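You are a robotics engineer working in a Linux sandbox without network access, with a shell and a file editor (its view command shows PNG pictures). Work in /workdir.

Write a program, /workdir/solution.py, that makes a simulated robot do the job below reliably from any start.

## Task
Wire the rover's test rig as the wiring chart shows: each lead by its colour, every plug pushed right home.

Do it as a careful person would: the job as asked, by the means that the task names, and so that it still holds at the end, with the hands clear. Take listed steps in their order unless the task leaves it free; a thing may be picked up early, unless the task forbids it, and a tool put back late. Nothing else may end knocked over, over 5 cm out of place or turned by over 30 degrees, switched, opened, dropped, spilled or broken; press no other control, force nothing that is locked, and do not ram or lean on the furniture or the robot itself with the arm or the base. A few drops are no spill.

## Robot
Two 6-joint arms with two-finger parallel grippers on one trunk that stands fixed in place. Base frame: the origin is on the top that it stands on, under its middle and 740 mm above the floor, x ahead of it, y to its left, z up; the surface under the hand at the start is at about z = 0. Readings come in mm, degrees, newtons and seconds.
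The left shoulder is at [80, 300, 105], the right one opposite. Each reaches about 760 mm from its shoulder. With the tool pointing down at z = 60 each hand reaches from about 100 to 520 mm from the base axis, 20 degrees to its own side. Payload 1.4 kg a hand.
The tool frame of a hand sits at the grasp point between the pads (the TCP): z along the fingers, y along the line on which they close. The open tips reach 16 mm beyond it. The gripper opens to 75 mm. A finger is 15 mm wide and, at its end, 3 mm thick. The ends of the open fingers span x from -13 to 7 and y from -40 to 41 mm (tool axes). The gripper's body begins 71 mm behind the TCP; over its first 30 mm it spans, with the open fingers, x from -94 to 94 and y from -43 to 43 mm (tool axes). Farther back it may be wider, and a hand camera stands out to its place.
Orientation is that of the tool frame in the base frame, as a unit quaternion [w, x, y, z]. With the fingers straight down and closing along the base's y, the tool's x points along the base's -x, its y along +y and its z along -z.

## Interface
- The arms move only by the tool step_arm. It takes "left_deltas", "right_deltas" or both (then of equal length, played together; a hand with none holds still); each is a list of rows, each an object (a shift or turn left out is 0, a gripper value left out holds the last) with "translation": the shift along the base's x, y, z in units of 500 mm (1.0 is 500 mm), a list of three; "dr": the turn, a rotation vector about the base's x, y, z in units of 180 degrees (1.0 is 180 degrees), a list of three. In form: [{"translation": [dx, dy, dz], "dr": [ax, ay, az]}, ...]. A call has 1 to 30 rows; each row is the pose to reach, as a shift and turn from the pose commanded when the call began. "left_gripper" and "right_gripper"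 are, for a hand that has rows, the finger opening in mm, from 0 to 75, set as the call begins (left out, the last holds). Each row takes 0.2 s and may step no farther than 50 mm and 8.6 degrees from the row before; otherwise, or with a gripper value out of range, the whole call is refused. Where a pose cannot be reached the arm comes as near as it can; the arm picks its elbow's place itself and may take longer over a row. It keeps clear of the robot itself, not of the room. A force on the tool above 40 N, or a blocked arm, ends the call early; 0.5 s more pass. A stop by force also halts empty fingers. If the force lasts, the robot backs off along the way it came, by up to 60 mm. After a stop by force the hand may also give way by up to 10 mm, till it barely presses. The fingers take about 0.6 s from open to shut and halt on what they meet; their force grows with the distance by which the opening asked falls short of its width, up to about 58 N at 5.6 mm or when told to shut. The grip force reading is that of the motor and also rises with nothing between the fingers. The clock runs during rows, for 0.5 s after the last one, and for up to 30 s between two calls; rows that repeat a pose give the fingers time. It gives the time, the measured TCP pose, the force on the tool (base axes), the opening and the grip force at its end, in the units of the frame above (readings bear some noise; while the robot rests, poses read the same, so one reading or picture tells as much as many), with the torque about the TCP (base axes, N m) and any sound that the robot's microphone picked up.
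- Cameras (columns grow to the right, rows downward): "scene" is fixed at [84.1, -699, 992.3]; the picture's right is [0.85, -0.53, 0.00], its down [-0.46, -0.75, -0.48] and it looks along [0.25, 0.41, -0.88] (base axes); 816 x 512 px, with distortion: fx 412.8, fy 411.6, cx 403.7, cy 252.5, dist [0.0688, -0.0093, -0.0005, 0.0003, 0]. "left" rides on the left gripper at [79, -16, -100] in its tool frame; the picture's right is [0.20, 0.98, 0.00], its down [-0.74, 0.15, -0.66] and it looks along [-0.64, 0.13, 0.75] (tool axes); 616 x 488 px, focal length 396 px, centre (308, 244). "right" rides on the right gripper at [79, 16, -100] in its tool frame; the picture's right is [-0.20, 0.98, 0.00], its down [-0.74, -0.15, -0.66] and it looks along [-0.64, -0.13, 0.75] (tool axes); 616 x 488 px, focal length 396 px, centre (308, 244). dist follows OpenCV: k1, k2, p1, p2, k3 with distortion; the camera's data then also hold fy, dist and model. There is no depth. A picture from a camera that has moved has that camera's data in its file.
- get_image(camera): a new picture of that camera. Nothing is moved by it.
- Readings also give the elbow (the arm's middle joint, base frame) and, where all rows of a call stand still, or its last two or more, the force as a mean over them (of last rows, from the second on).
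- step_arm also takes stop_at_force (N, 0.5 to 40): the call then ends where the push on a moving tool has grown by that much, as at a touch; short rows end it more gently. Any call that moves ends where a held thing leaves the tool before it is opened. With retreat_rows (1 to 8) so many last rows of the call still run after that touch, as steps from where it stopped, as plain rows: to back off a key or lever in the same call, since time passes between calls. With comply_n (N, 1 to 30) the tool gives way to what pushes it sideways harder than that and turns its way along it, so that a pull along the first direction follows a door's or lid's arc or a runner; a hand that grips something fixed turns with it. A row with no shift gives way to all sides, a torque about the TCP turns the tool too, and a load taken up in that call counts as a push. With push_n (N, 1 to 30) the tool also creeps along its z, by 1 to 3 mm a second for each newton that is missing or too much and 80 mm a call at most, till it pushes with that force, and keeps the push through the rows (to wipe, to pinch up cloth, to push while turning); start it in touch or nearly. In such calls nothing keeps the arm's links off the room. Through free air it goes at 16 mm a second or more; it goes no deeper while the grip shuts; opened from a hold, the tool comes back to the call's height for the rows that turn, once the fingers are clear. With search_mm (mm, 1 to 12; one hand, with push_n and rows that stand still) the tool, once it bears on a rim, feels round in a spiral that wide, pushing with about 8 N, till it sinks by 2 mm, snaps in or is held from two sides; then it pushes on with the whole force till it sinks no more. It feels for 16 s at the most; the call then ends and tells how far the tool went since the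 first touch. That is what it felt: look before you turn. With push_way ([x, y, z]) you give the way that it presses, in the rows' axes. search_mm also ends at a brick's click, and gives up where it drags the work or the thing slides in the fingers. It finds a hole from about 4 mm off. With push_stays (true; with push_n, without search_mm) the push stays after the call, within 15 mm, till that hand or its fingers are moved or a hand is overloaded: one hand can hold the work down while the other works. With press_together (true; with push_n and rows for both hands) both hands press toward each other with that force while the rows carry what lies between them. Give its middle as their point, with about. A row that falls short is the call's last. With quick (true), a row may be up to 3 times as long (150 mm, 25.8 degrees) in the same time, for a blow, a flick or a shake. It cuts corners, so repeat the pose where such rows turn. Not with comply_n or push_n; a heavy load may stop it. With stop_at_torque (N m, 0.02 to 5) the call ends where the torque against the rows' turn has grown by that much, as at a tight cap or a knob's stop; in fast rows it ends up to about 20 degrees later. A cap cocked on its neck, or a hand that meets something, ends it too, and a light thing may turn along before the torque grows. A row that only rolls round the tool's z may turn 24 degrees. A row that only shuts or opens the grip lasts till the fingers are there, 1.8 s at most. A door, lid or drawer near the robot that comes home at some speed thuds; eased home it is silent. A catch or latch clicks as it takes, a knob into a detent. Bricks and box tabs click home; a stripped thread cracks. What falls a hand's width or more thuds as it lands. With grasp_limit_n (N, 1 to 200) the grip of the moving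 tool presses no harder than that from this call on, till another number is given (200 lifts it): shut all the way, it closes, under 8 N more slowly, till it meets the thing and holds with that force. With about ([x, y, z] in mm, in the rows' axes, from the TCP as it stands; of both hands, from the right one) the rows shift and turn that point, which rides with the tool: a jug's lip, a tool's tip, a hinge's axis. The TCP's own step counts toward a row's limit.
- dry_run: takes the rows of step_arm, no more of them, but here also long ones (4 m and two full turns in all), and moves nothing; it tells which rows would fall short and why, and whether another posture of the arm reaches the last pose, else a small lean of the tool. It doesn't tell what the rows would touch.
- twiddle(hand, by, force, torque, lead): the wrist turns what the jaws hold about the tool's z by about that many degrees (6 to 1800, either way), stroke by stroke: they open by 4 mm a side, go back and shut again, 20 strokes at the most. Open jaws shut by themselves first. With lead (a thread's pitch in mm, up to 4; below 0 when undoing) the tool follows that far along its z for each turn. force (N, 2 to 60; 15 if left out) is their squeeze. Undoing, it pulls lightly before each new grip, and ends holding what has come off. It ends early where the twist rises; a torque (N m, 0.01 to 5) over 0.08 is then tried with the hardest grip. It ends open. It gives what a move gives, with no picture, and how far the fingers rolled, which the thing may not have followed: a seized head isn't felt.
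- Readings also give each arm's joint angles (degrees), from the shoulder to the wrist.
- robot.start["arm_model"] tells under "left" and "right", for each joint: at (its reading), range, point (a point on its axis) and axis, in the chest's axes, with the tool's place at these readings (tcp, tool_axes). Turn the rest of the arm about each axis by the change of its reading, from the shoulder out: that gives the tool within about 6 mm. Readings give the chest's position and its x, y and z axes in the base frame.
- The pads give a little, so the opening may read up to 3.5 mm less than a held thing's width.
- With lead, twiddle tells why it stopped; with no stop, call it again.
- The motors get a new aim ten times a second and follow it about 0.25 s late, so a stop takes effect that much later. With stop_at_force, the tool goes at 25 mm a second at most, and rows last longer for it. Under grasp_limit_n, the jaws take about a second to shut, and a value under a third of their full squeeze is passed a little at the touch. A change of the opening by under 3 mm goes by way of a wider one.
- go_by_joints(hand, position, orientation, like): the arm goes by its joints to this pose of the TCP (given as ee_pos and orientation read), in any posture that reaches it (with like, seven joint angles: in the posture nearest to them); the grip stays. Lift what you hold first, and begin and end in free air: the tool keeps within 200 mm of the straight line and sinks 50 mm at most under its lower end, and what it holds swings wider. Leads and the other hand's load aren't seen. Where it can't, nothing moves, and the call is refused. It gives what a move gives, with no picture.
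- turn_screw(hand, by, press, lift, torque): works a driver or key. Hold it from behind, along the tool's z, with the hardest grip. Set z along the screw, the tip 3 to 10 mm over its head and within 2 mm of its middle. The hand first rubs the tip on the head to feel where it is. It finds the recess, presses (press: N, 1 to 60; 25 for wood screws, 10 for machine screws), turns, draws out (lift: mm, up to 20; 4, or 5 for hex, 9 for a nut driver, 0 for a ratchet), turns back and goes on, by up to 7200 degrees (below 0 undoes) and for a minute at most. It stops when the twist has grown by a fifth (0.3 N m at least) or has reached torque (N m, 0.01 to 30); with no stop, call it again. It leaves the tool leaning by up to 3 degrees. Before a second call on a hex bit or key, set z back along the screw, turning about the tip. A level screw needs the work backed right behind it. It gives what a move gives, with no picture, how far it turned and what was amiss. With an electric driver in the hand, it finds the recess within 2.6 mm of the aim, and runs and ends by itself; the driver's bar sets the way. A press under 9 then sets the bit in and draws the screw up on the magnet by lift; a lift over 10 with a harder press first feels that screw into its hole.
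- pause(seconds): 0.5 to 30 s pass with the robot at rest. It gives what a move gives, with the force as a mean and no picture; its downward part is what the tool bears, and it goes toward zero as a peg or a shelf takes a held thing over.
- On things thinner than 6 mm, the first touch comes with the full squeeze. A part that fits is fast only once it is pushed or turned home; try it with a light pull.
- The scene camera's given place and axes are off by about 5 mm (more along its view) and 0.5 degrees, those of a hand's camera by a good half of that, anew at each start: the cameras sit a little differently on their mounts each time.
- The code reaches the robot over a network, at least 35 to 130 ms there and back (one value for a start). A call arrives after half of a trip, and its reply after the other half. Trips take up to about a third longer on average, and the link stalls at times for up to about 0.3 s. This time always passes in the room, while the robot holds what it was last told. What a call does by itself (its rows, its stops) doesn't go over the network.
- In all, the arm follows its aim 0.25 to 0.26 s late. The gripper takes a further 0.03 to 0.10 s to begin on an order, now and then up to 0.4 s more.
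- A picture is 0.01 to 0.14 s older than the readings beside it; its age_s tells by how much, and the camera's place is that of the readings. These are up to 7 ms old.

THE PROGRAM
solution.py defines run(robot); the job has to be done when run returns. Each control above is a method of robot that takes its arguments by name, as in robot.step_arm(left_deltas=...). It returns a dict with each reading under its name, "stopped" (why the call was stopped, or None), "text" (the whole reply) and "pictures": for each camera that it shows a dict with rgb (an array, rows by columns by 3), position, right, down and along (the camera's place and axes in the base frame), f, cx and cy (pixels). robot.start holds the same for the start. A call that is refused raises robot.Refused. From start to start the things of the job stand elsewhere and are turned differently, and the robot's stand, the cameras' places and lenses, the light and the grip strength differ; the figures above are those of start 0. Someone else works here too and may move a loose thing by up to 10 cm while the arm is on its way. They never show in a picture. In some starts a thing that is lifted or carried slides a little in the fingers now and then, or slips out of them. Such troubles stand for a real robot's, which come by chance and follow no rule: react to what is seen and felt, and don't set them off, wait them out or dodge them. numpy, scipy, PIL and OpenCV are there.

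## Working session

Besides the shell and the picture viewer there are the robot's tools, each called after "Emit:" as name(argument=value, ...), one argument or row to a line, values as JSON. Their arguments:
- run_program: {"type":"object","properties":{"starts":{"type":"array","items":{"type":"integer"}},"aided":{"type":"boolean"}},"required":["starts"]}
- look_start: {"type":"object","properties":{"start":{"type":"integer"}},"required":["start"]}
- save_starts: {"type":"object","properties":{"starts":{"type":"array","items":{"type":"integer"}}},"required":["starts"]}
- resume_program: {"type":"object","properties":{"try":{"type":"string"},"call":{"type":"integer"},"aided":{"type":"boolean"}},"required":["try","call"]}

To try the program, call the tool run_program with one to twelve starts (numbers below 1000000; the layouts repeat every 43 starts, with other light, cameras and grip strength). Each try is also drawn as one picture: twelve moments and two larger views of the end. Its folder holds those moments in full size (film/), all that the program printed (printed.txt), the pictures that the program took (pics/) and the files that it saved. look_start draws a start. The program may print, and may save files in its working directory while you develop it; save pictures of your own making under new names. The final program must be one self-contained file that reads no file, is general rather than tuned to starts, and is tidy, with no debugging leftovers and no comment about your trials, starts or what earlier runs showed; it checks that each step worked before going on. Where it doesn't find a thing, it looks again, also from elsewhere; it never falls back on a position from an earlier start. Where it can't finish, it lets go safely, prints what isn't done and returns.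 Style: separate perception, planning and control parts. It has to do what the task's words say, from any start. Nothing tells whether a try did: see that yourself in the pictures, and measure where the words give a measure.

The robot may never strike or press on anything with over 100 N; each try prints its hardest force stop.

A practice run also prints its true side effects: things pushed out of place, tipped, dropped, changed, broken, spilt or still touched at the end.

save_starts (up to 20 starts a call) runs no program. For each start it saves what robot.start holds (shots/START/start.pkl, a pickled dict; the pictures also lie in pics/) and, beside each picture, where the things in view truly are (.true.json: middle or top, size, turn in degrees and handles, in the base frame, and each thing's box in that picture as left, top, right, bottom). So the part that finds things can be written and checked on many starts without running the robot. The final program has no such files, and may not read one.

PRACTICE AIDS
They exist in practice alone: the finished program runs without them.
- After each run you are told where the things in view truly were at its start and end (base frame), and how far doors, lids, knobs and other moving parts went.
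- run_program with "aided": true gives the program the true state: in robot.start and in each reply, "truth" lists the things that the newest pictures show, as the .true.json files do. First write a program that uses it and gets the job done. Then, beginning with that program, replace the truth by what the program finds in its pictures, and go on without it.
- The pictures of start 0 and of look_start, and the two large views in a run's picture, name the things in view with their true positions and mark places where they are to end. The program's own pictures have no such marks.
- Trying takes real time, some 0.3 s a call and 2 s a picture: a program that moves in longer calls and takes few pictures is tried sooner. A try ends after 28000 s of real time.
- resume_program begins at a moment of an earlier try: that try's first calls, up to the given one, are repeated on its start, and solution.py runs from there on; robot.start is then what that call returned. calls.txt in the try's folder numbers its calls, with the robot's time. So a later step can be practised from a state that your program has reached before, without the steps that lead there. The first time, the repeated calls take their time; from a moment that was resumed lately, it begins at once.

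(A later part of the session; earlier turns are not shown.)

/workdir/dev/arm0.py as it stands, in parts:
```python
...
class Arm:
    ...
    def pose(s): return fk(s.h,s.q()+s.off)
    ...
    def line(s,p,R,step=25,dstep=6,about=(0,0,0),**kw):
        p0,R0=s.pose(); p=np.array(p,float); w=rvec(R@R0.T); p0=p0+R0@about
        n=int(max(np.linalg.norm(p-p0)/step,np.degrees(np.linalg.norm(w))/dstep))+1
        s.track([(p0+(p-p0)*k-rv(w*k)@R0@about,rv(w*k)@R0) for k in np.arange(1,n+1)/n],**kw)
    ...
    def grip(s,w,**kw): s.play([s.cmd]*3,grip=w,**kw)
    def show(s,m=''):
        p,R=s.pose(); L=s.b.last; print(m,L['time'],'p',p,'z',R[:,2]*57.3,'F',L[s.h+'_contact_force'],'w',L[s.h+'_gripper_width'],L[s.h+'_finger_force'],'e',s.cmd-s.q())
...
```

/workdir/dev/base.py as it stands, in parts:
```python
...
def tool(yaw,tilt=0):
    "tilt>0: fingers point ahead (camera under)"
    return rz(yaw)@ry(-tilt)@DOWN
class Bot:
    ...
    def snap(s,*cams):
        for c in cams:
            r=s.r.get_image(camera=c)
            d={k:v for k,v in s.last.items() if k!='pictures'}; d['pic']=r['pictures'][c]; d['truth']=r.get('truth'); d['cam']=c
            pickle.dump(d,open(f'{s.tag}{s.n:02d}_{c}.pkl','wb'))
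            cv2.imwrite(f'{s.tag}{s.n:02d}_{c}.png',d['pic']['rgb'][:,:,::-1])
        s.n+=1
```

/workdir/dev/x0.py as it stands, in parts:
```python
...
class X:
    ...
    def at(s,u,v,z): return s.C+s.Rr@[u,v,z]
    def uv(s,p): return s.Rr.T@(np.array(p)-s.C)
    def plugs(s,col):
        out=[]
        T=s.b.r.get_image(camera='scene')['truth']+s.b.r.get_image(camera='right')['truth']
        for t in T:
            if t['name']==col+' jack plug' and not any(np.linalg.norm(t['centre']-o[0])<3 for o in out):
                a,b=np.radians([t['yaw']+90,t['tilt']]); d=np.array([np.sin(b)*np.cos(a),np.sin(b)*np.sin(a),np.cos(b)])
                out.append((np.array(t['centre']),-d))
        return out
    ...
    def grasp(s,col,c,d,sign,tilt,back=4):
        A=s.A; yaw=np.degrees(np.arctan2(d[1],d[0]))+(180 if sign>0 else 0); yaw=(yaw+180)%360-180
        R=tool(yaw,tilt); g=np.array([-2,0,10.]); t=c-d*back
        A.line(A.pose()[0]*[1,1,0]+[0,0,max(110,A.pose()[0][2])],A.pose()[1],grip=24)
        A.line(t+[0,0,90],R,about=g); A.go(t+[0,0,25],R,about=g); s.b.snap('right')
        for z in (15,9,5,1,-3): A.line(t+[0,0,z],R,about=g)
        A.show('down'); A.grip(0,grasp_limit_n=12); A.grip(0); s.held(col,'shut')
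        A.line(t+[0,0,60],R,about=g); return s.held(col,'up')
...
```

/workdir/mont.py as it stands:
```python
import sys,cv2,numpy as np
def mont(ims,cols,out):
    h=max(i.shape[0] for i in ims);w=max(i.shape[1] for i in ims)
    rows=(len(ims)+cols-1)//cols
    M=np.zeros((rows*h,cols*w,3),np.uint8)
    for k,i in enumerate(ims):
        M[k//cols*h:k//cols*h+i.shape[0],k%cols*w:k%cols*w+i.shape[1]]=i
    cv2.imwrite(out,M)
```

```bash
cd /workdir; ls; ls dev runs; cat dev/base.py dev/kin.py dev/arm0.py
```

```text
dev
lay.py
m.py
mont.py
pics
runs
shots
solution.py
start0
v
z.py
dev:
arm0.py
base.py
cal1.pkl
cal1.py
cal2.py
db.py
e1.py
e10.py
e11.py
e12.py
e13.py
e14.py
e2.py
e3.py
e4.py
e5.py
e6.py
e7.py
e8.py
e9.py
kin.py
pl.py
rect.py
side.py
x0.py

runs:
004_start12
005_start12
006_start12
007_start12
008_start12
008_start22
008_start31
009_start12
010_start12
011_start12
012_start12
013_start12
014_start12
015_start12
015_start20
015_start31
016_start28
016_start8
017_start28
017_start8
018_start12
019_start12
020_start12
021_start12
022_start12
023_start12
import numpy as np, cv2, pickle, time
from scipy.spatial.transform import Rotation as Rot
def unit(v):
    v=np.asarray(v,float); return v/np.linalg.norm(v)
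def qmat(q): return Rot.from_quat([q[1],q[2],q[3],q[0]]).as_matrix()
def rv(v): return Rot.from_rotvec(v).as_matrix()
def rz(d): return rv([0,0,np.radians(d)])
def ry(d): return rv([0,np.radians(d),0])
def rx(d): return rv([np.radians(d),0,0])
DOWN=np.diag([-1.,1,-1])
def tool(yaw,tilt=0):
    "tilt>0: fingers point ahead (camera under)"
    return rz(yaw)@ry(-tilt)@DOWN
class Bot:
    def __init__(s,robot,tag='e'):
        s.r=robot; s.last=robot.start; s.n=0; s.tag=tag
    def pose(s,h): return np.array(s.last[h+'_ee_pos']),qmat(s.last[h+'_orientation'])
    def show(s,h,msg=''):
        L=s.last
        print(msg,'t',L['time'],h,L[h+'_ee_pos'],L[h+'_orientation'],'F',L[h+'_contact_force'],'T',L[h+'_ft_torque'],'w',L[h+'_gripper_width'],L[h+'_finger_force'],'q',L[h+'_joint angles'],'stop',L['stopped'],[ (k,L[k]) for k in L if 'sound' in k])
    def delta(s,h,dp,dr=(0,0,0),grip=None,step=35,dstep=7,hold=0,**kw):
        dp=np.array(dp,float);dr=np.array(dr,float)
        n=max(1,int(np.ceil(max(np.linalg.norm(dp)/step,np.degrees(np.linalg.norm(dr))/dstep))))
        k=int(np.ceil(n/(30-hold))); m=int(np.ceil(n/k))
        for j in range(k):
            rows=[dict(translation=list(dp/k*(i+1)/m/500),dr=list(dr/k*(i+1)/m/np.pi)) for i in range(m)]
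            rows+=[rows[-1]]*hold
            a={h+'_deltas':rows}
            if grip is not None: a[h+'_gripper']=grip
            s.last=s.r.step_arm(**a,**kw)
            if s.last['stopped']: break
        return s.last
    def go(s,h,p,R,fix=1,**kw):
        for i in range(fix+1):
            p0,R0=s.pose(h)
            s.delta(h,np.array(p)-p0,Rot.from_matrix(R@R0.T).as_rotvec(),**kw)
            if s.last['stopped']: break
        s.show(h,'go')
    def snap(s,*cams):
        for c in cams:
            r=s.r.get_image(camera=c)
            d={k:v for k,v in s.last.items() if k!='pictures'}; d['pic']=r['pictures'][c]; d['truth']=r.get('truth'); d['cam']=c
            pickle.dump(d,open(f'{s.tag}{s.n:02d}_{c}.pkl','wb'))
            cv2.imwrite(f'{s.tag}{s.n:02d}_{c}.png',d['pic']['rgb'][:,:,::-1])
        s.n+=1
LO=np.array([-148,-88,2,-88,2,-118.]);HI=np.array([173,118,175,88,178,118.])
def ik(h,p,R):
    sg=1 if h=='right' else -1
    W=np.asarray(p,float)-44*R[:,0]-166.3*R[:,2]-[60,-300*sg,0]
    az=np.degrees(np.arctan2(W[1],W[0])); R1=rz(-az)@R; z=R1[:,2]
    b=np.degrees(np.arcsin(z[1])); ph=np.degrees(np.arctan2(-z[0],-z[2]))
    M=rx(-b)@ry(-ph)@R1@DOWN; c=np.degrees(np.arctan2(M[1,0],M[0,0]))
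    dx=np.hypot(W[0],W[1])+74*np.sin(np.radians(ph))-20; dz=W[2]+74*np.cos(np.radians(ph))-105
    D=np.hypot(dx,dz); L1,L2=264,252.24; th=np.degrees(np.arctan2(dx,dz))
    if D>L1+L2: return None
    q2=th-np.degrees(np.arccos((L1*L1+D*D-L2*L2)/(2*L1*D))); tf=th+np.degrees(np.arccos((L2*L2+D*D-L1*L1)/(2*L2*D)))
    q3=tf-76.24+90-q2
    return np.array([sg*az,q2,q3,ph-q2-q3+180,90-sg*b,-sg*c])
def fk(h,q):
    sg=1 if h=='right' else -1
    A=rz(sg*q[0]); p=np.array([60,-300*sg,105.])+A@[20,0,0]
    p=p+A@ry(q[1])@[0,0,264]+A@ry(q[1]+q[2]-90)@[245,0,60]
    B=A@ry(q[1]+q[2]+q[3]-180); p=p+B@[0,0,-74]
    R=B@rx(sg*(90-q[4]))@rz(-sg*q[5])@DOWN
    return p+R@[44,0,166.3],R
np.set_printoptions(precision=1,suppress=True,linewidth=200)
def mq(R):
    x,y,z,w=Rot.from_matrix(R).as_quat(); return [w,x,y,z]
def rvec(R): return Rot.from_matrix(R).as_rotvec()
PLAY=np.array([.4,1.15,1.0,.65,.6,.7])
class Arm:
    def __init__(s,b,h,off=np.zeros(6)):
        s.b=b;s.h=h;s.off=np.array(off,float);s.cmd=None
    def q(s):
        return ik(s.h,*s.b.pose(s.h))
    def pose(s): return fk(s.h,s.q()+s.off)
    def sync(s):
        p,R=s.b.pose(s.h); s.b.last=s.b.r.go_by_joints(hand=s.h,position=list(p),orientation=mq(R)); s.cmd=ik(s.h,p,R)
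    def play(s,qs,grip=None,**kw):
        qs=list(qs); out=[]; a=s.cmd
        for q in qs:
            n=1
            while True:
                F=[fk(s.h,a+(q-a)*i/n) for i in range(n+1)]
                if all(np.linalg.norm(f[0]-g[0])<42 and np.linalg.norm(rvec(f[1]@g[1].T))<.135 for f,g in zip(F,F[1:])): break
                n+=1
            out+=[a+(q-a)*(i+1)/n for i in range(n)]; a=q
        while out:
            c,out=out[:30],out[30:]; p0,R0=fk(s.h,s.cmd)
            rows=[dict(translation=list((p-p0)/500),dr=list(rvec(R@R0.T)/np.pi)) for p,R in (fk(s.h,q) for q in c)]
            a={s.h+'_deltas':rows}
            if grip is not None: a[s.h+'_gripper']=grip
            s.b.last=s.b.r.step_arm(**a,**kw); s.cmd=c[-1]
            if s.b.last['stopped'] or 'reach' in s.b.last['text']: print('!!',s.b.last['stopped'],[l for l in s.b.last['text'].split('\n') if 'reach' in l])
            for l in s.b.last['text'].split('\n'):
                if 'heard' in l: print('   ',l)
            if s.b.last['stopped'] or 'reach' in s.b.last['text']: s.sync(); return
    def track(s,poses,**kw):
        q=s.q(); lead=np.clip(s.cmd-q,-PLAY,PLAY); rows=[]
        for p,R in poses:
            t=ik(s.h,p,R)-s.off; d=t-q; m=np.abs(d)>.08
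            lead=np.where(m,np.sign(d)*PLAY,lead); q=np.where(m,t,q); rows.append(t+lead)
        s.play(rows,**kw)
    def line(s,p,R,step=25,dstep=6,about=(0,0,0),**kw):
        p0,R0=s.pose(); p=np.array(p,float); w=rvec(R@R0.T); p0=p0+R0@about
        n=int(max(np.linalg.norm(p-p0)/step,np.degrees(np.linalg.norm(w))/dstep))+1
        s.track([(p0+(p-p0)*k-rv(w*k)@R0@about,rv(w*k)@R0) for k in np.arange(1,n+1)/n],**kw)
    def settle(s,p,R,tol=.7,n=4,about=(0,0,0)):
        p=np.array(p,float)-R@about; t=ik(s.h,p,R)-s.off
        for i in range(n):
            if np.linalg.norm(s.pose()[0]-p)<tol: break
            q=s.q(); e=t-q; lead=s.cmd-q
            loaded=lead*np.sign(e)>.6*PLAY
            new=np.where(np.abs(e)<.08,s.cmd,np.where(loaded,s.cmd+e,t+np.sign(e)*PLAY*.9))
            s.play([new])
        print('   settle',i,s.pose()[0]-p)
    def go(s,p,R,about=(0,0,0),**kw):
        s.line(p,R,about=about,**kw); s.settle(p,R,about=about)
    def grip(s,w,**kw): s.play([s.cmd]*3,grip=w,**kw)
    def show(s,m=''):
        p,R=s.pose(); L=s.b.last; print(m,L['time'],'p',p,'z',R[:,2]*57.3,'F',L[s.h+'_contact_force'],'w',L[s.h+'_gripper_width'],L[s.h+'_finger_force'],'e',s.cmd-s.q())
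    def truth(s,col,every=False):
        out=[]
        for t in s.b.r.get_image(camera=s.h)['truth']:
            if t['name']==col+' jack plug' and (every or np.linalg.norm(t['centre']-s.pose()[0])<50):
                a,b=np.radians([t['yaw']+90,t['tilt']]); d=np.array([np.sin(b)*np.cos(a),np.sin(b)*np.sin(a),np.cos(b)]); p,R=s.pose()
                print('   truth',t['centre'],t['yaw'],t['tilt'],'in tool',R.T@(t['centre']-p)); out.append(t)
        return out
```

```bash
cd /workdir; cat dev/x0.py dev/e14.py; cat m.py z.py
```

```text
PLAY=np.array([.45,.9,.95,1.0,.9,.75])
class X:
    def __init__(s,robot,sync=True):
        s.b=Bot(robot); s.A=Arm(s.b,'right',[1,.15,-1.33,1.78,.54,-2.9]); s.A.sync()
        s.C=np.array([279,-187.5,0]); s.yaw=-6; s.Rr=rz(-96)
    def at(s,u,v,z): return s.C+s.Rr@[u,v,z]
    def uv(s,p): return s.Rr.T@(np.array(p)-s.C)
    def plugs(s,col):
        out=[]
        T=s.b.r.get_image(camera='scene')['truth']+s.b.r.get_image(camera='right')['truth']
        for t in T:
            if t['name']==col+' jack plug' and not any(np.linalg.norm(t['centre']-o[0])<3 for o in out):
                a,b=np.radians([t['yaw']+90,t['tilt']]); d=np.array([np.sin(b)*np.cos(a),np.sin(b)*np.sin(a),np.cos(b)])
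                out.append((np.array(t['centre']),-d))
        return out
    def held(s,col,m=''):
        p,R=s.A.pose(); o=None
        for t in s.b.r.get_image(camera='right')['truth']:
            if t['name']==col+' jack plug' and np.linalg.norm(t['centre']-p)<45:
                a,b=np.radians([t['yaw']+90,t['tilt']]); d=-np.array([np.sin(b)*np.cos(a),np.sin(b)*np.sin(a),np.cos(b)]); c=np.array(t['centre'])
                d=d*[-s.end,-s.end,1]; dt=R.T@d; o=(R.T@(c-p),np.degrees(np.arctan2(dt[0],dt[2])),c,d)
                print('   held',m,'c',o[0],'alpha %.0f'%o[1],'tip uvz',s.uv(c+25*d),'tilt',t['tilt'],'F',s.b.last['right_contact_force'],'w',s.b.last['right_gripper_width'],s.b.last['right_finger_force'],'e',s.A.cmd-s.A.q())
        return o
    def grasp(s,col,c,d,sign,tilt,back=4):
        A=s.A; yaw=np.degrees(np.arctan2(d[1],d[0]))+(180 if sign>0 else 0); yaw=(yaw+180)%360-180
        R=tool(yaw,tilt); g=np.array([-2,0,10.]); t=c-d*back
        A.line(A.pose()[0]*[1,1,0]+[0,0,max(110,A.pose()[0][2])],A.pose()[1],grip=24)
        A.line(t+[0,0,90],R,about=g); A.go(t+[0,0,25],R,about=g); s.b.snap('right')
        for z in (15,9,5,1,-3): A.line(t+[0,0,z],R,about=g)
        A.show('down'); A.grip(0,grasp_limit_n=12); A.grip(0); s.held(col,'shut')
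        A.line(t+[0,0,60],R,about=g); return s.held(col,'up')
    def swivel(s,col,u,light=1,n=10,t0=-15,t1=20,ff=7):
        A=s.A; R=tool(s.yaw,t0); g=np.array([0,0,16.])
        A.line(s.at(u,20,75),R,about=g); c,al,_,_=s.held(col,'over')
        ax=lambda a: np.array([np.sin(np.radians(a)),0,np.cos(np.radians(a))])
        tip=c+25*ax(al)
        A.line(s.at(u,48,45),R,about=tip); A.go(s.at(u,50,25),R,about=tip); c,al,_,_=s.held(col,'at wall'); s.b.snap('right')
        A.grip(0,grasp_limit_n=light); s.held(col,'light')
        pin=c-3*ax(al)
        for k in np.linspace(0,1,n):
            t=t0+(t1-t0)*k; th=np.radians(t-(al+(15-al)*k))
            A.line(s.at(u,54-28*np.sin(th)+ff,25+28*np.cos(th)),tool(s.yaw,t),about=pin); o=s.held(col,'th %.0f'%np.degrees(th))
            if o[1]>12: break
        s.b.snap('right')
        A.grip(0,grasp_limit_n=200); A.line(s.at(u,40,100),tool(s.yaw,t),about=pin); s.b.snap('right')
        return s.held(col,'done')
def run(robot):
    x=X(robot); x.end=1; A=x.A
    def g(w,n=3,**kw):
        t=x.b.last['time']; A.play([A.cmd]*n,grip=w,**kw); L=x.b.last; print(w,kw,'-> w',L['right_gripper_width'],'f',L['right_finger_force'],'dt %.1f'%(L['time']-t),[l for l in L['text'].split('\n') if not l.startswith(('left','right_','chest','time','right joints'))])
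    g(None,grasp_limit_n=1); g(0,grasp_limit_n=1); g(0,6,grasp_limit_n=2.5); g(0,6,grasp_limit_n=6); x.held('red')
    for w in (10.5,11,11.4,11.7,12,12.3):
        g(0,grasp_limit_n=200); g(w); g(None); x.held('red')
    for lim in (10,5,2.5,1):
        g(0,grasp_limit_n=200); g(0,grasp_limit_n=lim); g(None); g(None,8); x.held('red')
import sys,glob,cv2
from mont import mont
# usage: m.py cols scale files...
cols=int(sys.argv[1]);k=float(sys.argv[2]);ims=[]
for f in sys.argv[3:]:
    i=cv2.imread(f); i=cv2.resize(i,None,fx=k,fy=k,interpolation=cv2.INTER_AREA if k<1 else cv2.INTER_CUBIC)
    cv2.putText(i,f.split('/')[-1][:-4],(5,15),0,0.5,(0,255,255),1); ims.append(i)
mont(ims,cols,'v/m.png')
import sys,cv2
from mont import mont
# z.py cols scale x y w h gain files
cols=int(sys.argv[1]);k=float(sys.argv[2]);x,y,w,h=map(int,sys.argv[3:7]);g=float(sys.argv[7]);ims=[]
for f in sys.argv[8:]:
    i=cv2.convertScaleAbs(cv2.imread(f)[y:y+h,x:x+w],alpha=g); i=cv2.resize(i,None,fx=k,fy=k,interpolation=cv2.INTER_CUBIC)
    cv2.putText(i,f.split('/')[-1][:-4],(5,15),0,0.5,(0,255,255),1); ims.append(i)
mont(ims,cols,'v/m.png')
```

View /workdir/start0/pics/000_scene.png

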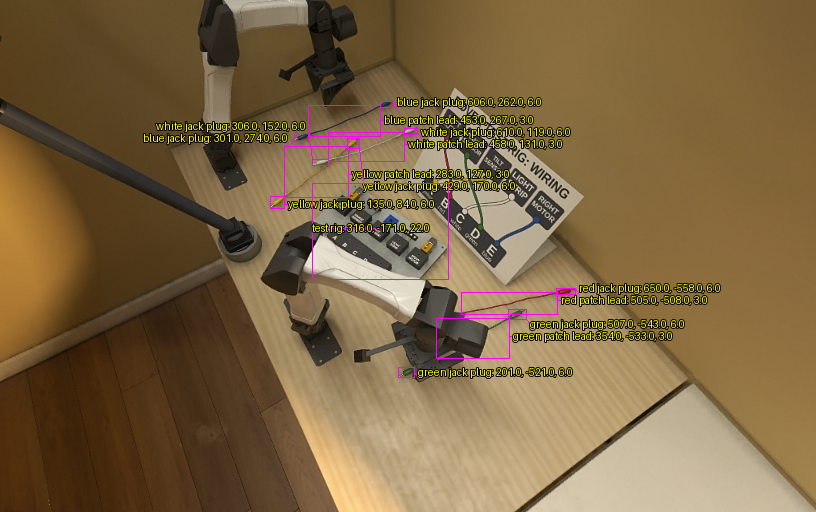

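```bash
cd /workdir; ls runs/004_start12 runs/013_start12 runs/022_start12 runs/020_start12 runs/021_start12 | head -120; python3 m.py 3 0.8 $(ls runs/004_start12/e*right.png | head -6)
```

```text
runs/004_start12:
calls.txt
e00_scene.pkl
e00_scene.png
e01_right.pkl
e01_right.png
e02_right.pkl
e02_right.png
e03_right.pkl
e03_right.png
e04_right.pkl
e04_right.png
e05_right.pkl
e05_right.png
e06_right.pkl
e06_right.png
e07_right.pkl
e07_right.png
e08_right.pkl
e08_right.png
e08_scene.pkl
e08_scene.png
e09_left.pkl
e09_left.png
e09_scene.pkl
e09_scene.png
e10_left.pkl
e10_left.png
e10_scene.pkl
e10_scene.png
e11_left.pkl
e11_left.png
e11_scene.pkl
e11_scene.png
film
film.png
pics
printed.txt
solution.py

runs/013_start12:
calls.txt
e00_right.pkl
e00_right.png
e01_right.pkl
e01_right.png
e02_right.pkl
e02_right.png
e03_scene.pkl
e03_scene.png
e04_right.pkl
e04_right.png
film
film.png
pics
printed.txt
solution.py

runs/020_start12:
calls.txt
e00_right.pkl
e00_right.png
e01_right.pkl
e01_right.png
e02_right.pkl
e02_right.png
e03_right.pkl
e03_right.png
e04_scene.pkl
e04_scene.png
film
film.png
pics
printed.txt
solution.py

runs/021_start12:
calls.txt
e00_right.pkl
e00_right.png
e01_right.pkl
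e01_right.png
e02_right.pkl
e02_right.png
e03_right.pkl
e03_right.png
e04_scene.pkl
e04_scene.png
film
film.png
pics
printed.txt
solution.py

runs/022_start12:
calls.txt
e00_right.pkl
e00_right.png
e01_right.pkl
e01_right.png
e02_right.pkl
e02_right.png
e03_right.pkl
e03_right.png
e04_scene.pkl
e04_scene.png
film
film.png
pics
printed.txt
solution.py
```

View /workdir/v/m.png

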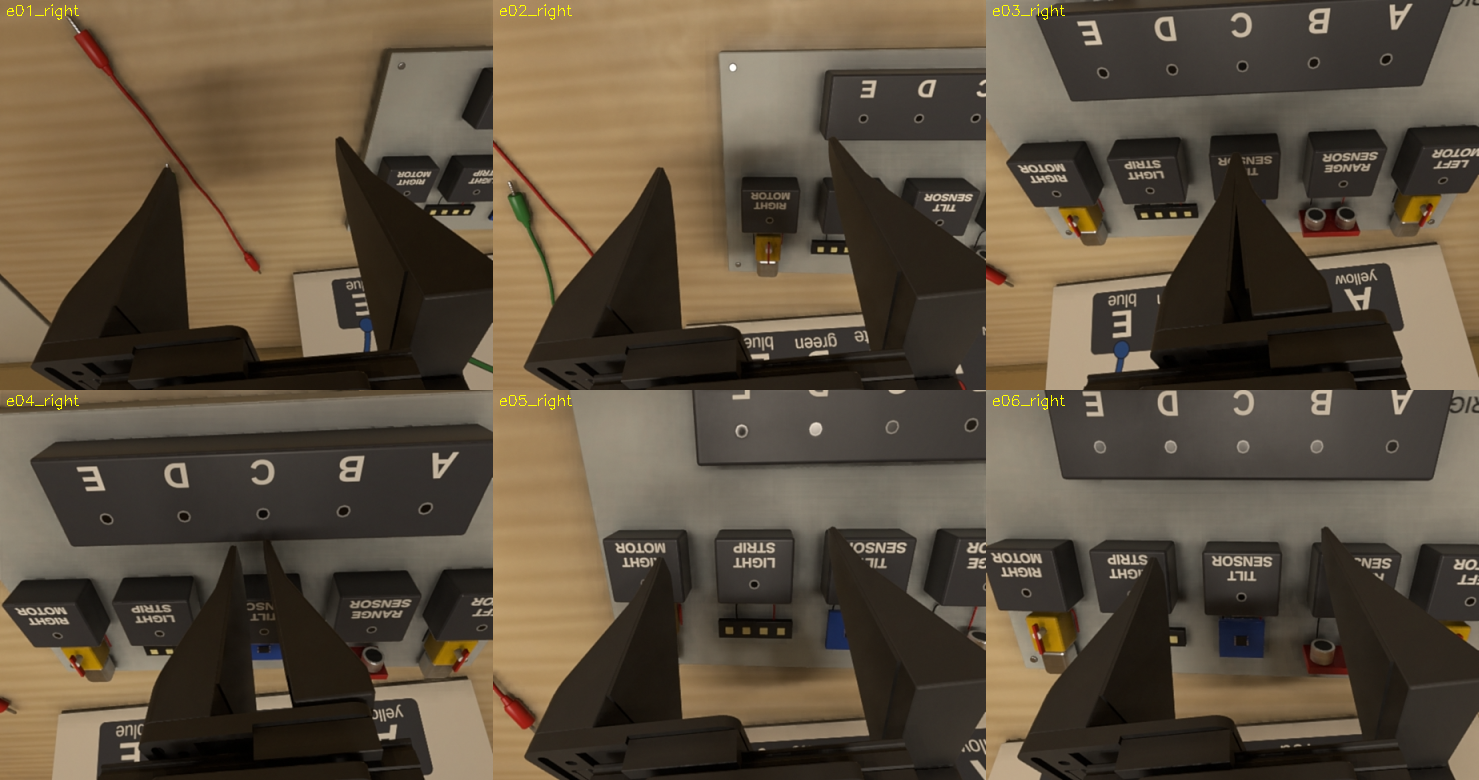

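View /workdir/v/lay.png

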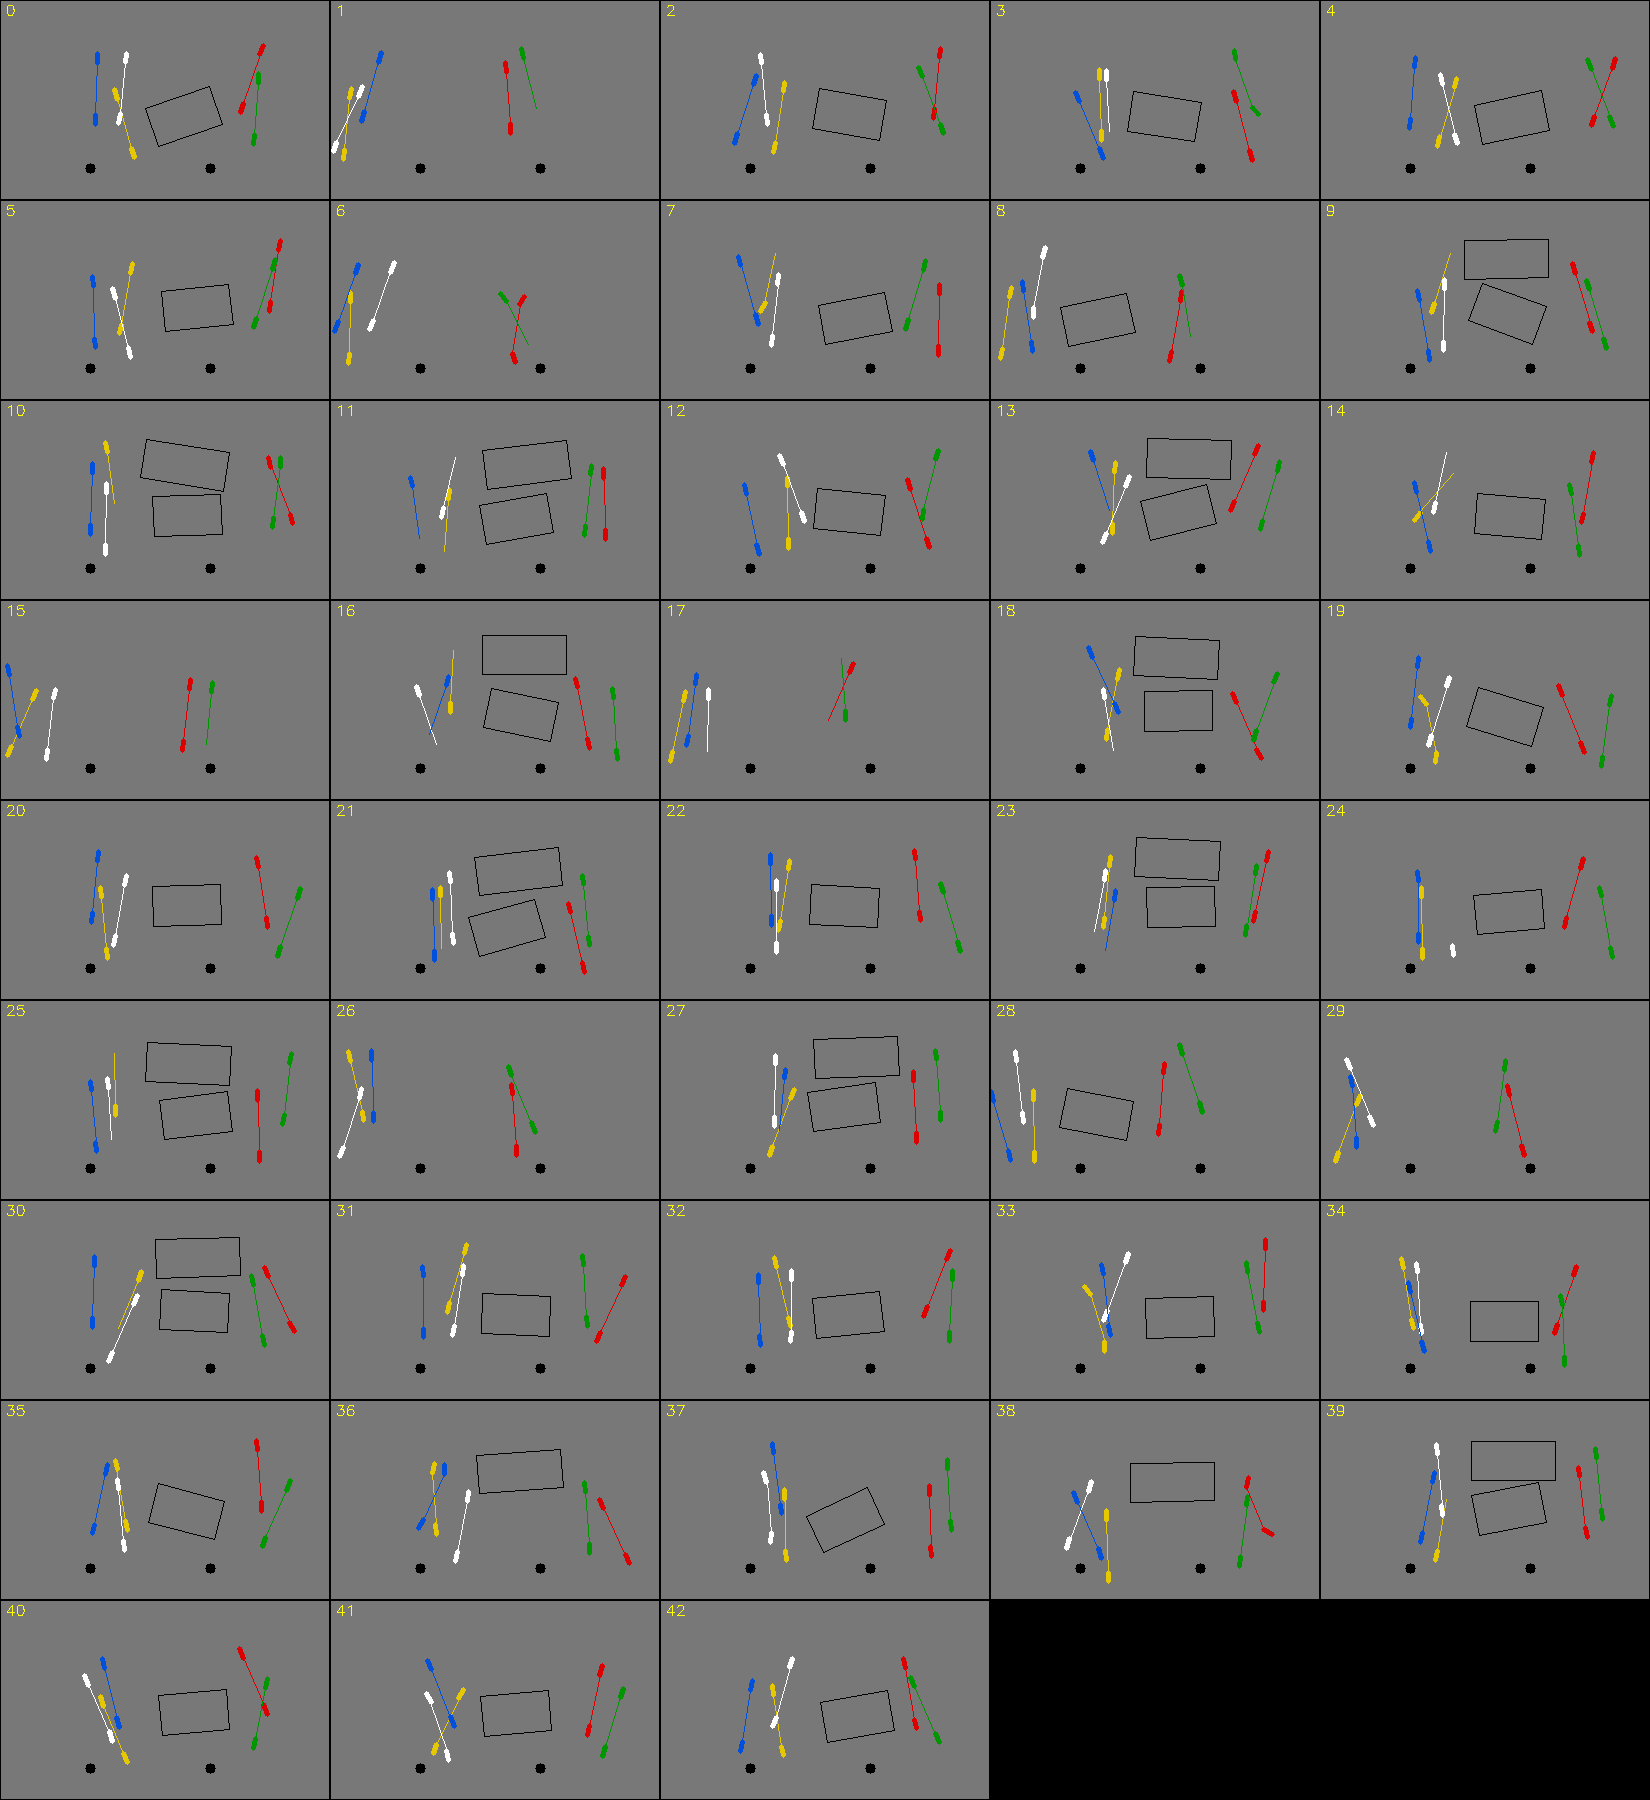

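```bash
cd /workdir; python3 m.py 3 0.8 runs/012_start12/e0[0-3]_right.png runs/013_start12/e0[024]_right.png runs/022_start12/e0[1-2]_right.png; ls runs/012_start12; cat dev/e12.py | head -40
```

```text
calls.txt
e00_right.pkl
e00_right.png
e00_scene.pkl
e00_scene.png
e01_right.pkl
e01_right.png
e02_right.pkl
e02_right.png
e03_right.pkl
e03_right.png
e04_right.pkl
e04_right.png
film
film.png
pics
printed.txt
solution.py
def run(robot):
    b=Bot(robot); A=Arm(b,'right',[1,.15,-1.33,1.78,.54,-2.9]); A.sync()
    C=np.array([279,-187.5,0]); Rr=rz(-96)
    def at(u,v,z): return C+Rr@[u,v,z]
    al=np.radians(14); tip=np.array([-7,0,18.])+25*np.array([np.sin(al),0,np.cos(al)])
    for du,dv in ((0,0),(3,0),(0,3),(-3,-2),(2,-4)):
        A.go(at(-36+du,dv,46),tool(-6,14),about=tip); print('== offset',du,dv); A.truth('red')
        t0=b.last['time']
        b.last=robot.step_arm(right_deltas=[{}]*3,push_n=16,search_mm=6,push_way=[0,0,-1])
        print([l for l in b.last['text'].split('\n') if not l.startswith(('left','right_','chest','time'))],b.last['time']-t0); A.show('after'); A.truth('red'); b.snap('right')
        A.sync(); p0,R0=fk('right',A.cmd)
        for k in range(1,9):
            A.play([ik('right',p0+[0,0,5*k],R0)]); A.show('  pull')
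            if A.pose()[0][2]>84: break
        A.truth('red')
```

View /workdir/v/m.png

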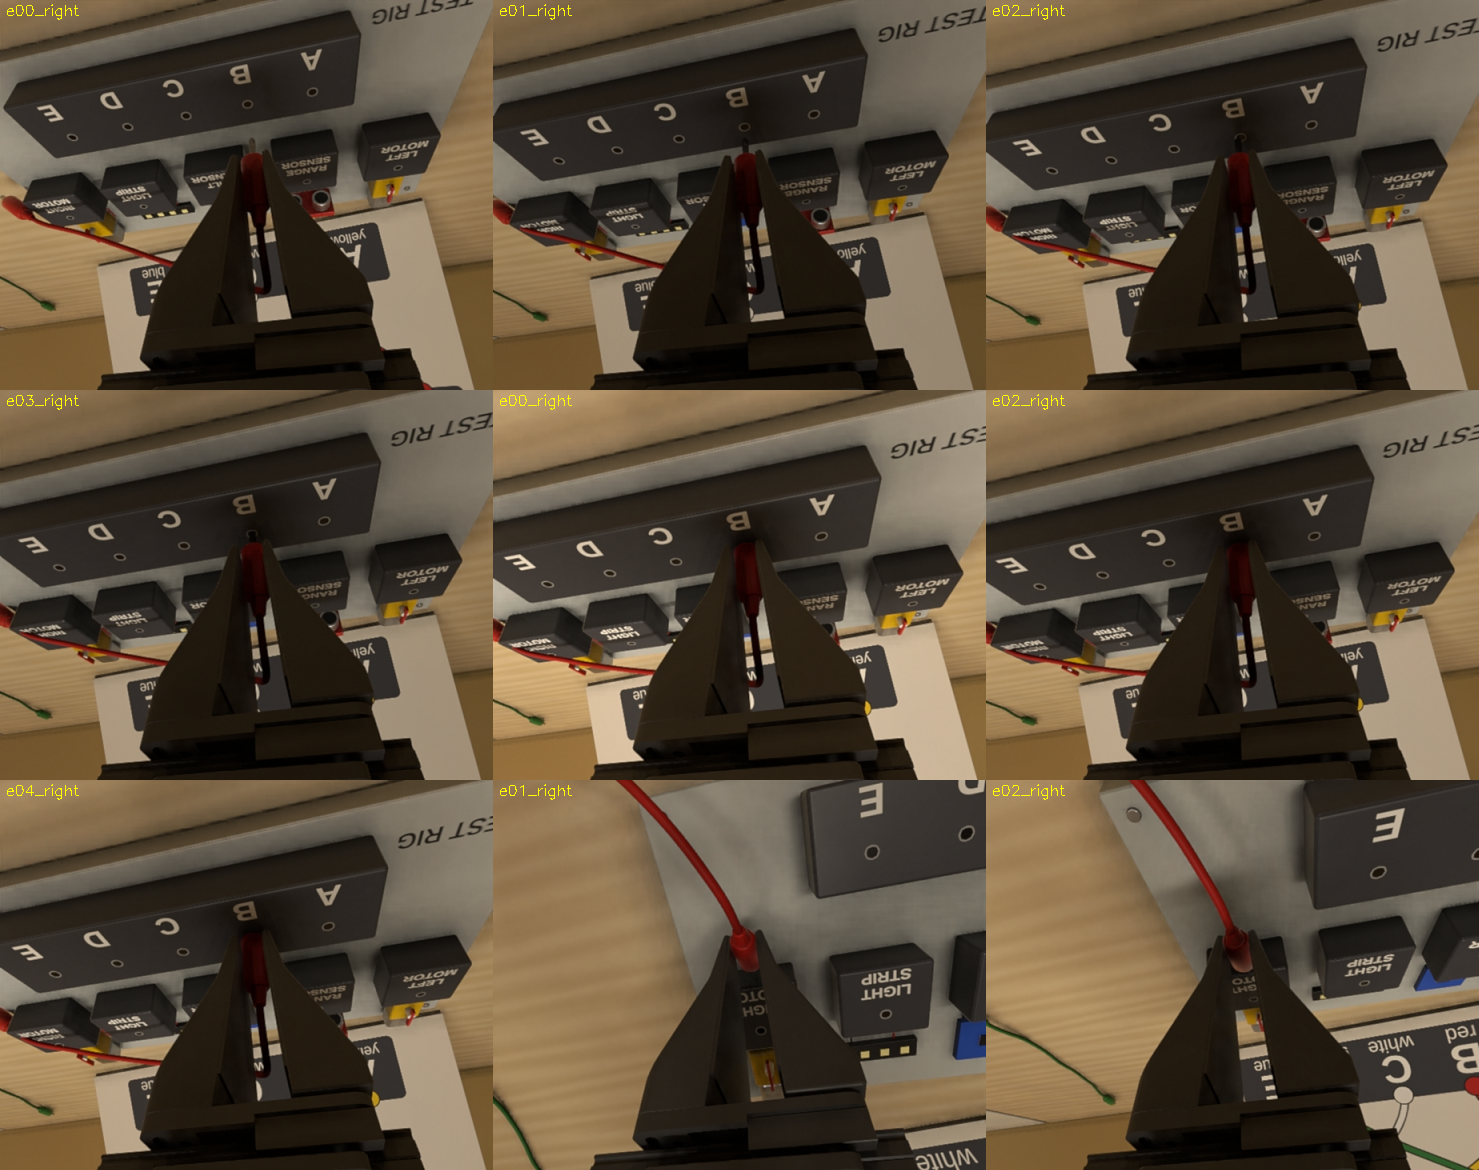

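```bash
cd /workdir; tail -3 runs/013_start12/calls.txt | cut -c1-200; head -3 runs/013_start12/calls.txt | cut -c1-200; cat dev/e11.py; tail -22 runs/021_start12/printed.txt | cut -c1-220; cat dev/e13.py
```

```text
161 108.5 s step_arm
162 108.6 s get_image
163 108.8 s get_image
1 0.9 s go_by_joints
2 1.7 s go_by_joints
3 3.4 s step_arm
def run(robot):
    rng=np.random.default_rng(0); log=[]; b=Bot(robot)
    A={h:Arm(b,h) for h in ('left','right')}
    for a in A.values(): a.sync()
    for h,a in A.items():
        sg=1 if h=='right' else -1
        base=np.array([60,-300*sg,0.])
        p,R=a.pose(); a.line(p+[0,0,25],R)
        n=0
        while n<22:
            az=-sg*rng.uniform(-10,45); r=rng.uniform(170,440); yaw=az+rng.uniform(-90,90); t=rng.uniform(-25,50)
            p=base+rz(az)@[r,0,rng.uniform(130,170)]; R=tool(yaw,t); q=ik(h,p,R)
            if q is None or (q<LO+6).any() or (q>HI-6).any(): continue
            if q[1]<-35 or p[0]>400 or abs(p[1])<150: continue
            mid=[fk(h,a.cmd+(q-a.cmd)*k)[0][2] for k in np.linspace(0,1,9)]
            if min(mid)<105: continue
            n+=1; s=rng.choice([-1,1],6)
            a.play([q+s*3.5]); 
            for d in (-1,1,-1):
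                q0=a.q(); a.play([q+s*d*2.5*(1 if d==1 else .9)]*2)
                log.append(np.r_[sg,a.cmd,a.q(),q0,b.last[h+'_contact_force'],b.last[h+'_ft_torque']])
        a.line(base+rz(-sg*40)@[300,0,150],tool(-sg*40,10))
    np.save('log.npy',log)
[(array([ 186., -589.,    6.]), array([-1. , -0.3, -0. ])), (array([ 477., -494.,    6.]), array([-1. , -0.3, -0. ]))]
   settle 3 [-1.2  1.8 -0.9]
down 15.0 p [ 466.2 -498.8   21.4] z [ 27.7   9.  -49.3] F [0.4, 0.0, 7.3] w 24.3 0.3 e [-0.1  1.9  1.8 -2.5 -0.4 -0.7]
   held shut c [-1.  -1.8 18.3] alpha -59 tip uvz [275.4 252.1   6. ] tilt 90 F [-0.8, 0.6, 8.9] w 11.8 9.6 e [-0.1  2.   1.5 -2.3  0.2 -0.8]
   held up c [ 2.4 -2.  18.6] alpha -62 tip uvz [278.3 252.4  51.9] tilt 88 F [0.0, 0.4, -4.0] w 11.7 9.4 e [ 0.5 -1.6 -1.2  2.1  1.1 -0.8]
   held over c [-8.3 -1.1 21.8] alpha 30 tip uvz [132.   11.6  46.3] tilt 45 F [-7.1, -0.2, -2.1] w 11.7 9.0 e [ 0.4  0.9 -1.4  2.2 -1.   2.5]
   settle 3 [-2.3  0.   2.3]
   held at wall c [-8.1 -2.1 17.5] alpha 56 tip uvz [132.1  42.6  41.3] tilt 72 F [-11.1, -0.4, 3.6] w 12.0 9.7 e [ 0.3  1.9 -1.  -7.7  0.8  0.7]
   held light c [-7.1 -2.3 15.9] alpha 71 tip uvz [133.   49.5  44.8] tilt 85 F [-8.2, -0.5, 3.1] w 12.2 5.3 e [ 0.2  1.6 -0.7 -5.9  0.6  0.6]
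   held th -71 c [-6.6 -3.2 15.5] alpha 73 tip uvz [132.9  50.4  45.6] tilt 89 F [-8.3, 0.1, 3.1] w 12.2 5.3 e [ 0.3  1.9 -0.6 -3.8 -0.9  0.7]
   held done c [-7.7 -1.8 16.4] alpha 75 tip uvz [132.1  14.  100. ] tilt 90 F [6.0, -2.6, 2.8] w 10.8 57.1 e [ 0.4 -1.2  1.4  1.   0.7  0.7]
[(array([ 156., -512.,    6.]), array([-0.2, -1. , -0. ])), (array([ 304., -323.,  100.]), array([-1. ,  0.1, -0. ]))]
def run(robot):
    x=X(robot); x.end=1; P=x.plugs('red'); print(P)
    c,d=np.array([477,-494,6.]),rz(18)[:,0]
    x.grasp('red',c,d,-1,30)
    x.A.line(x.at(260,20,90),tool(20,10)); x.swivel('red',132); x.b.snap('scene'); print(x.plugs('red'))
```

```bash
cd /workdir; cat > dev/e15.py <<'E'
def run(robot):
    x=X(robot); x.end=1; A=x.A
    p,R=A.pose(); A.grip(26,grasp_limit_n=200); A.line(p-R[:,2]*40,R); x.b.snap('right'); A.line(p+[-30,0,100],R); x.b.snap('right','scene')
    P=x.plugs('red'); print(P)
    c,d=max(P,key=lambda o:np.linalg.norm(o[0]-x.C)); d=d*[-1,-1,1]; print(x.uv(c),d)
    A.line(x.at(170,0,140),tool(-50,20)); x.b.snap('right')
    x.grasp('red',c,d,-1,30); x.b.snap('right')
    A.line(x.at(150,10,90),tool(-30,10)); x.b.snap('right')
    A.grip(0,grasp_limit_n=200); A.grip(None,grasp_limit_n=1); A.show('light'); A.grip(None); A.show('light')
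E
mk(){ cat dev/base.py dev/kin.py dev/arm0.py dev/x0.py dev/$1.py > solution.py; }; mk e15
```

```text
(no output)
```

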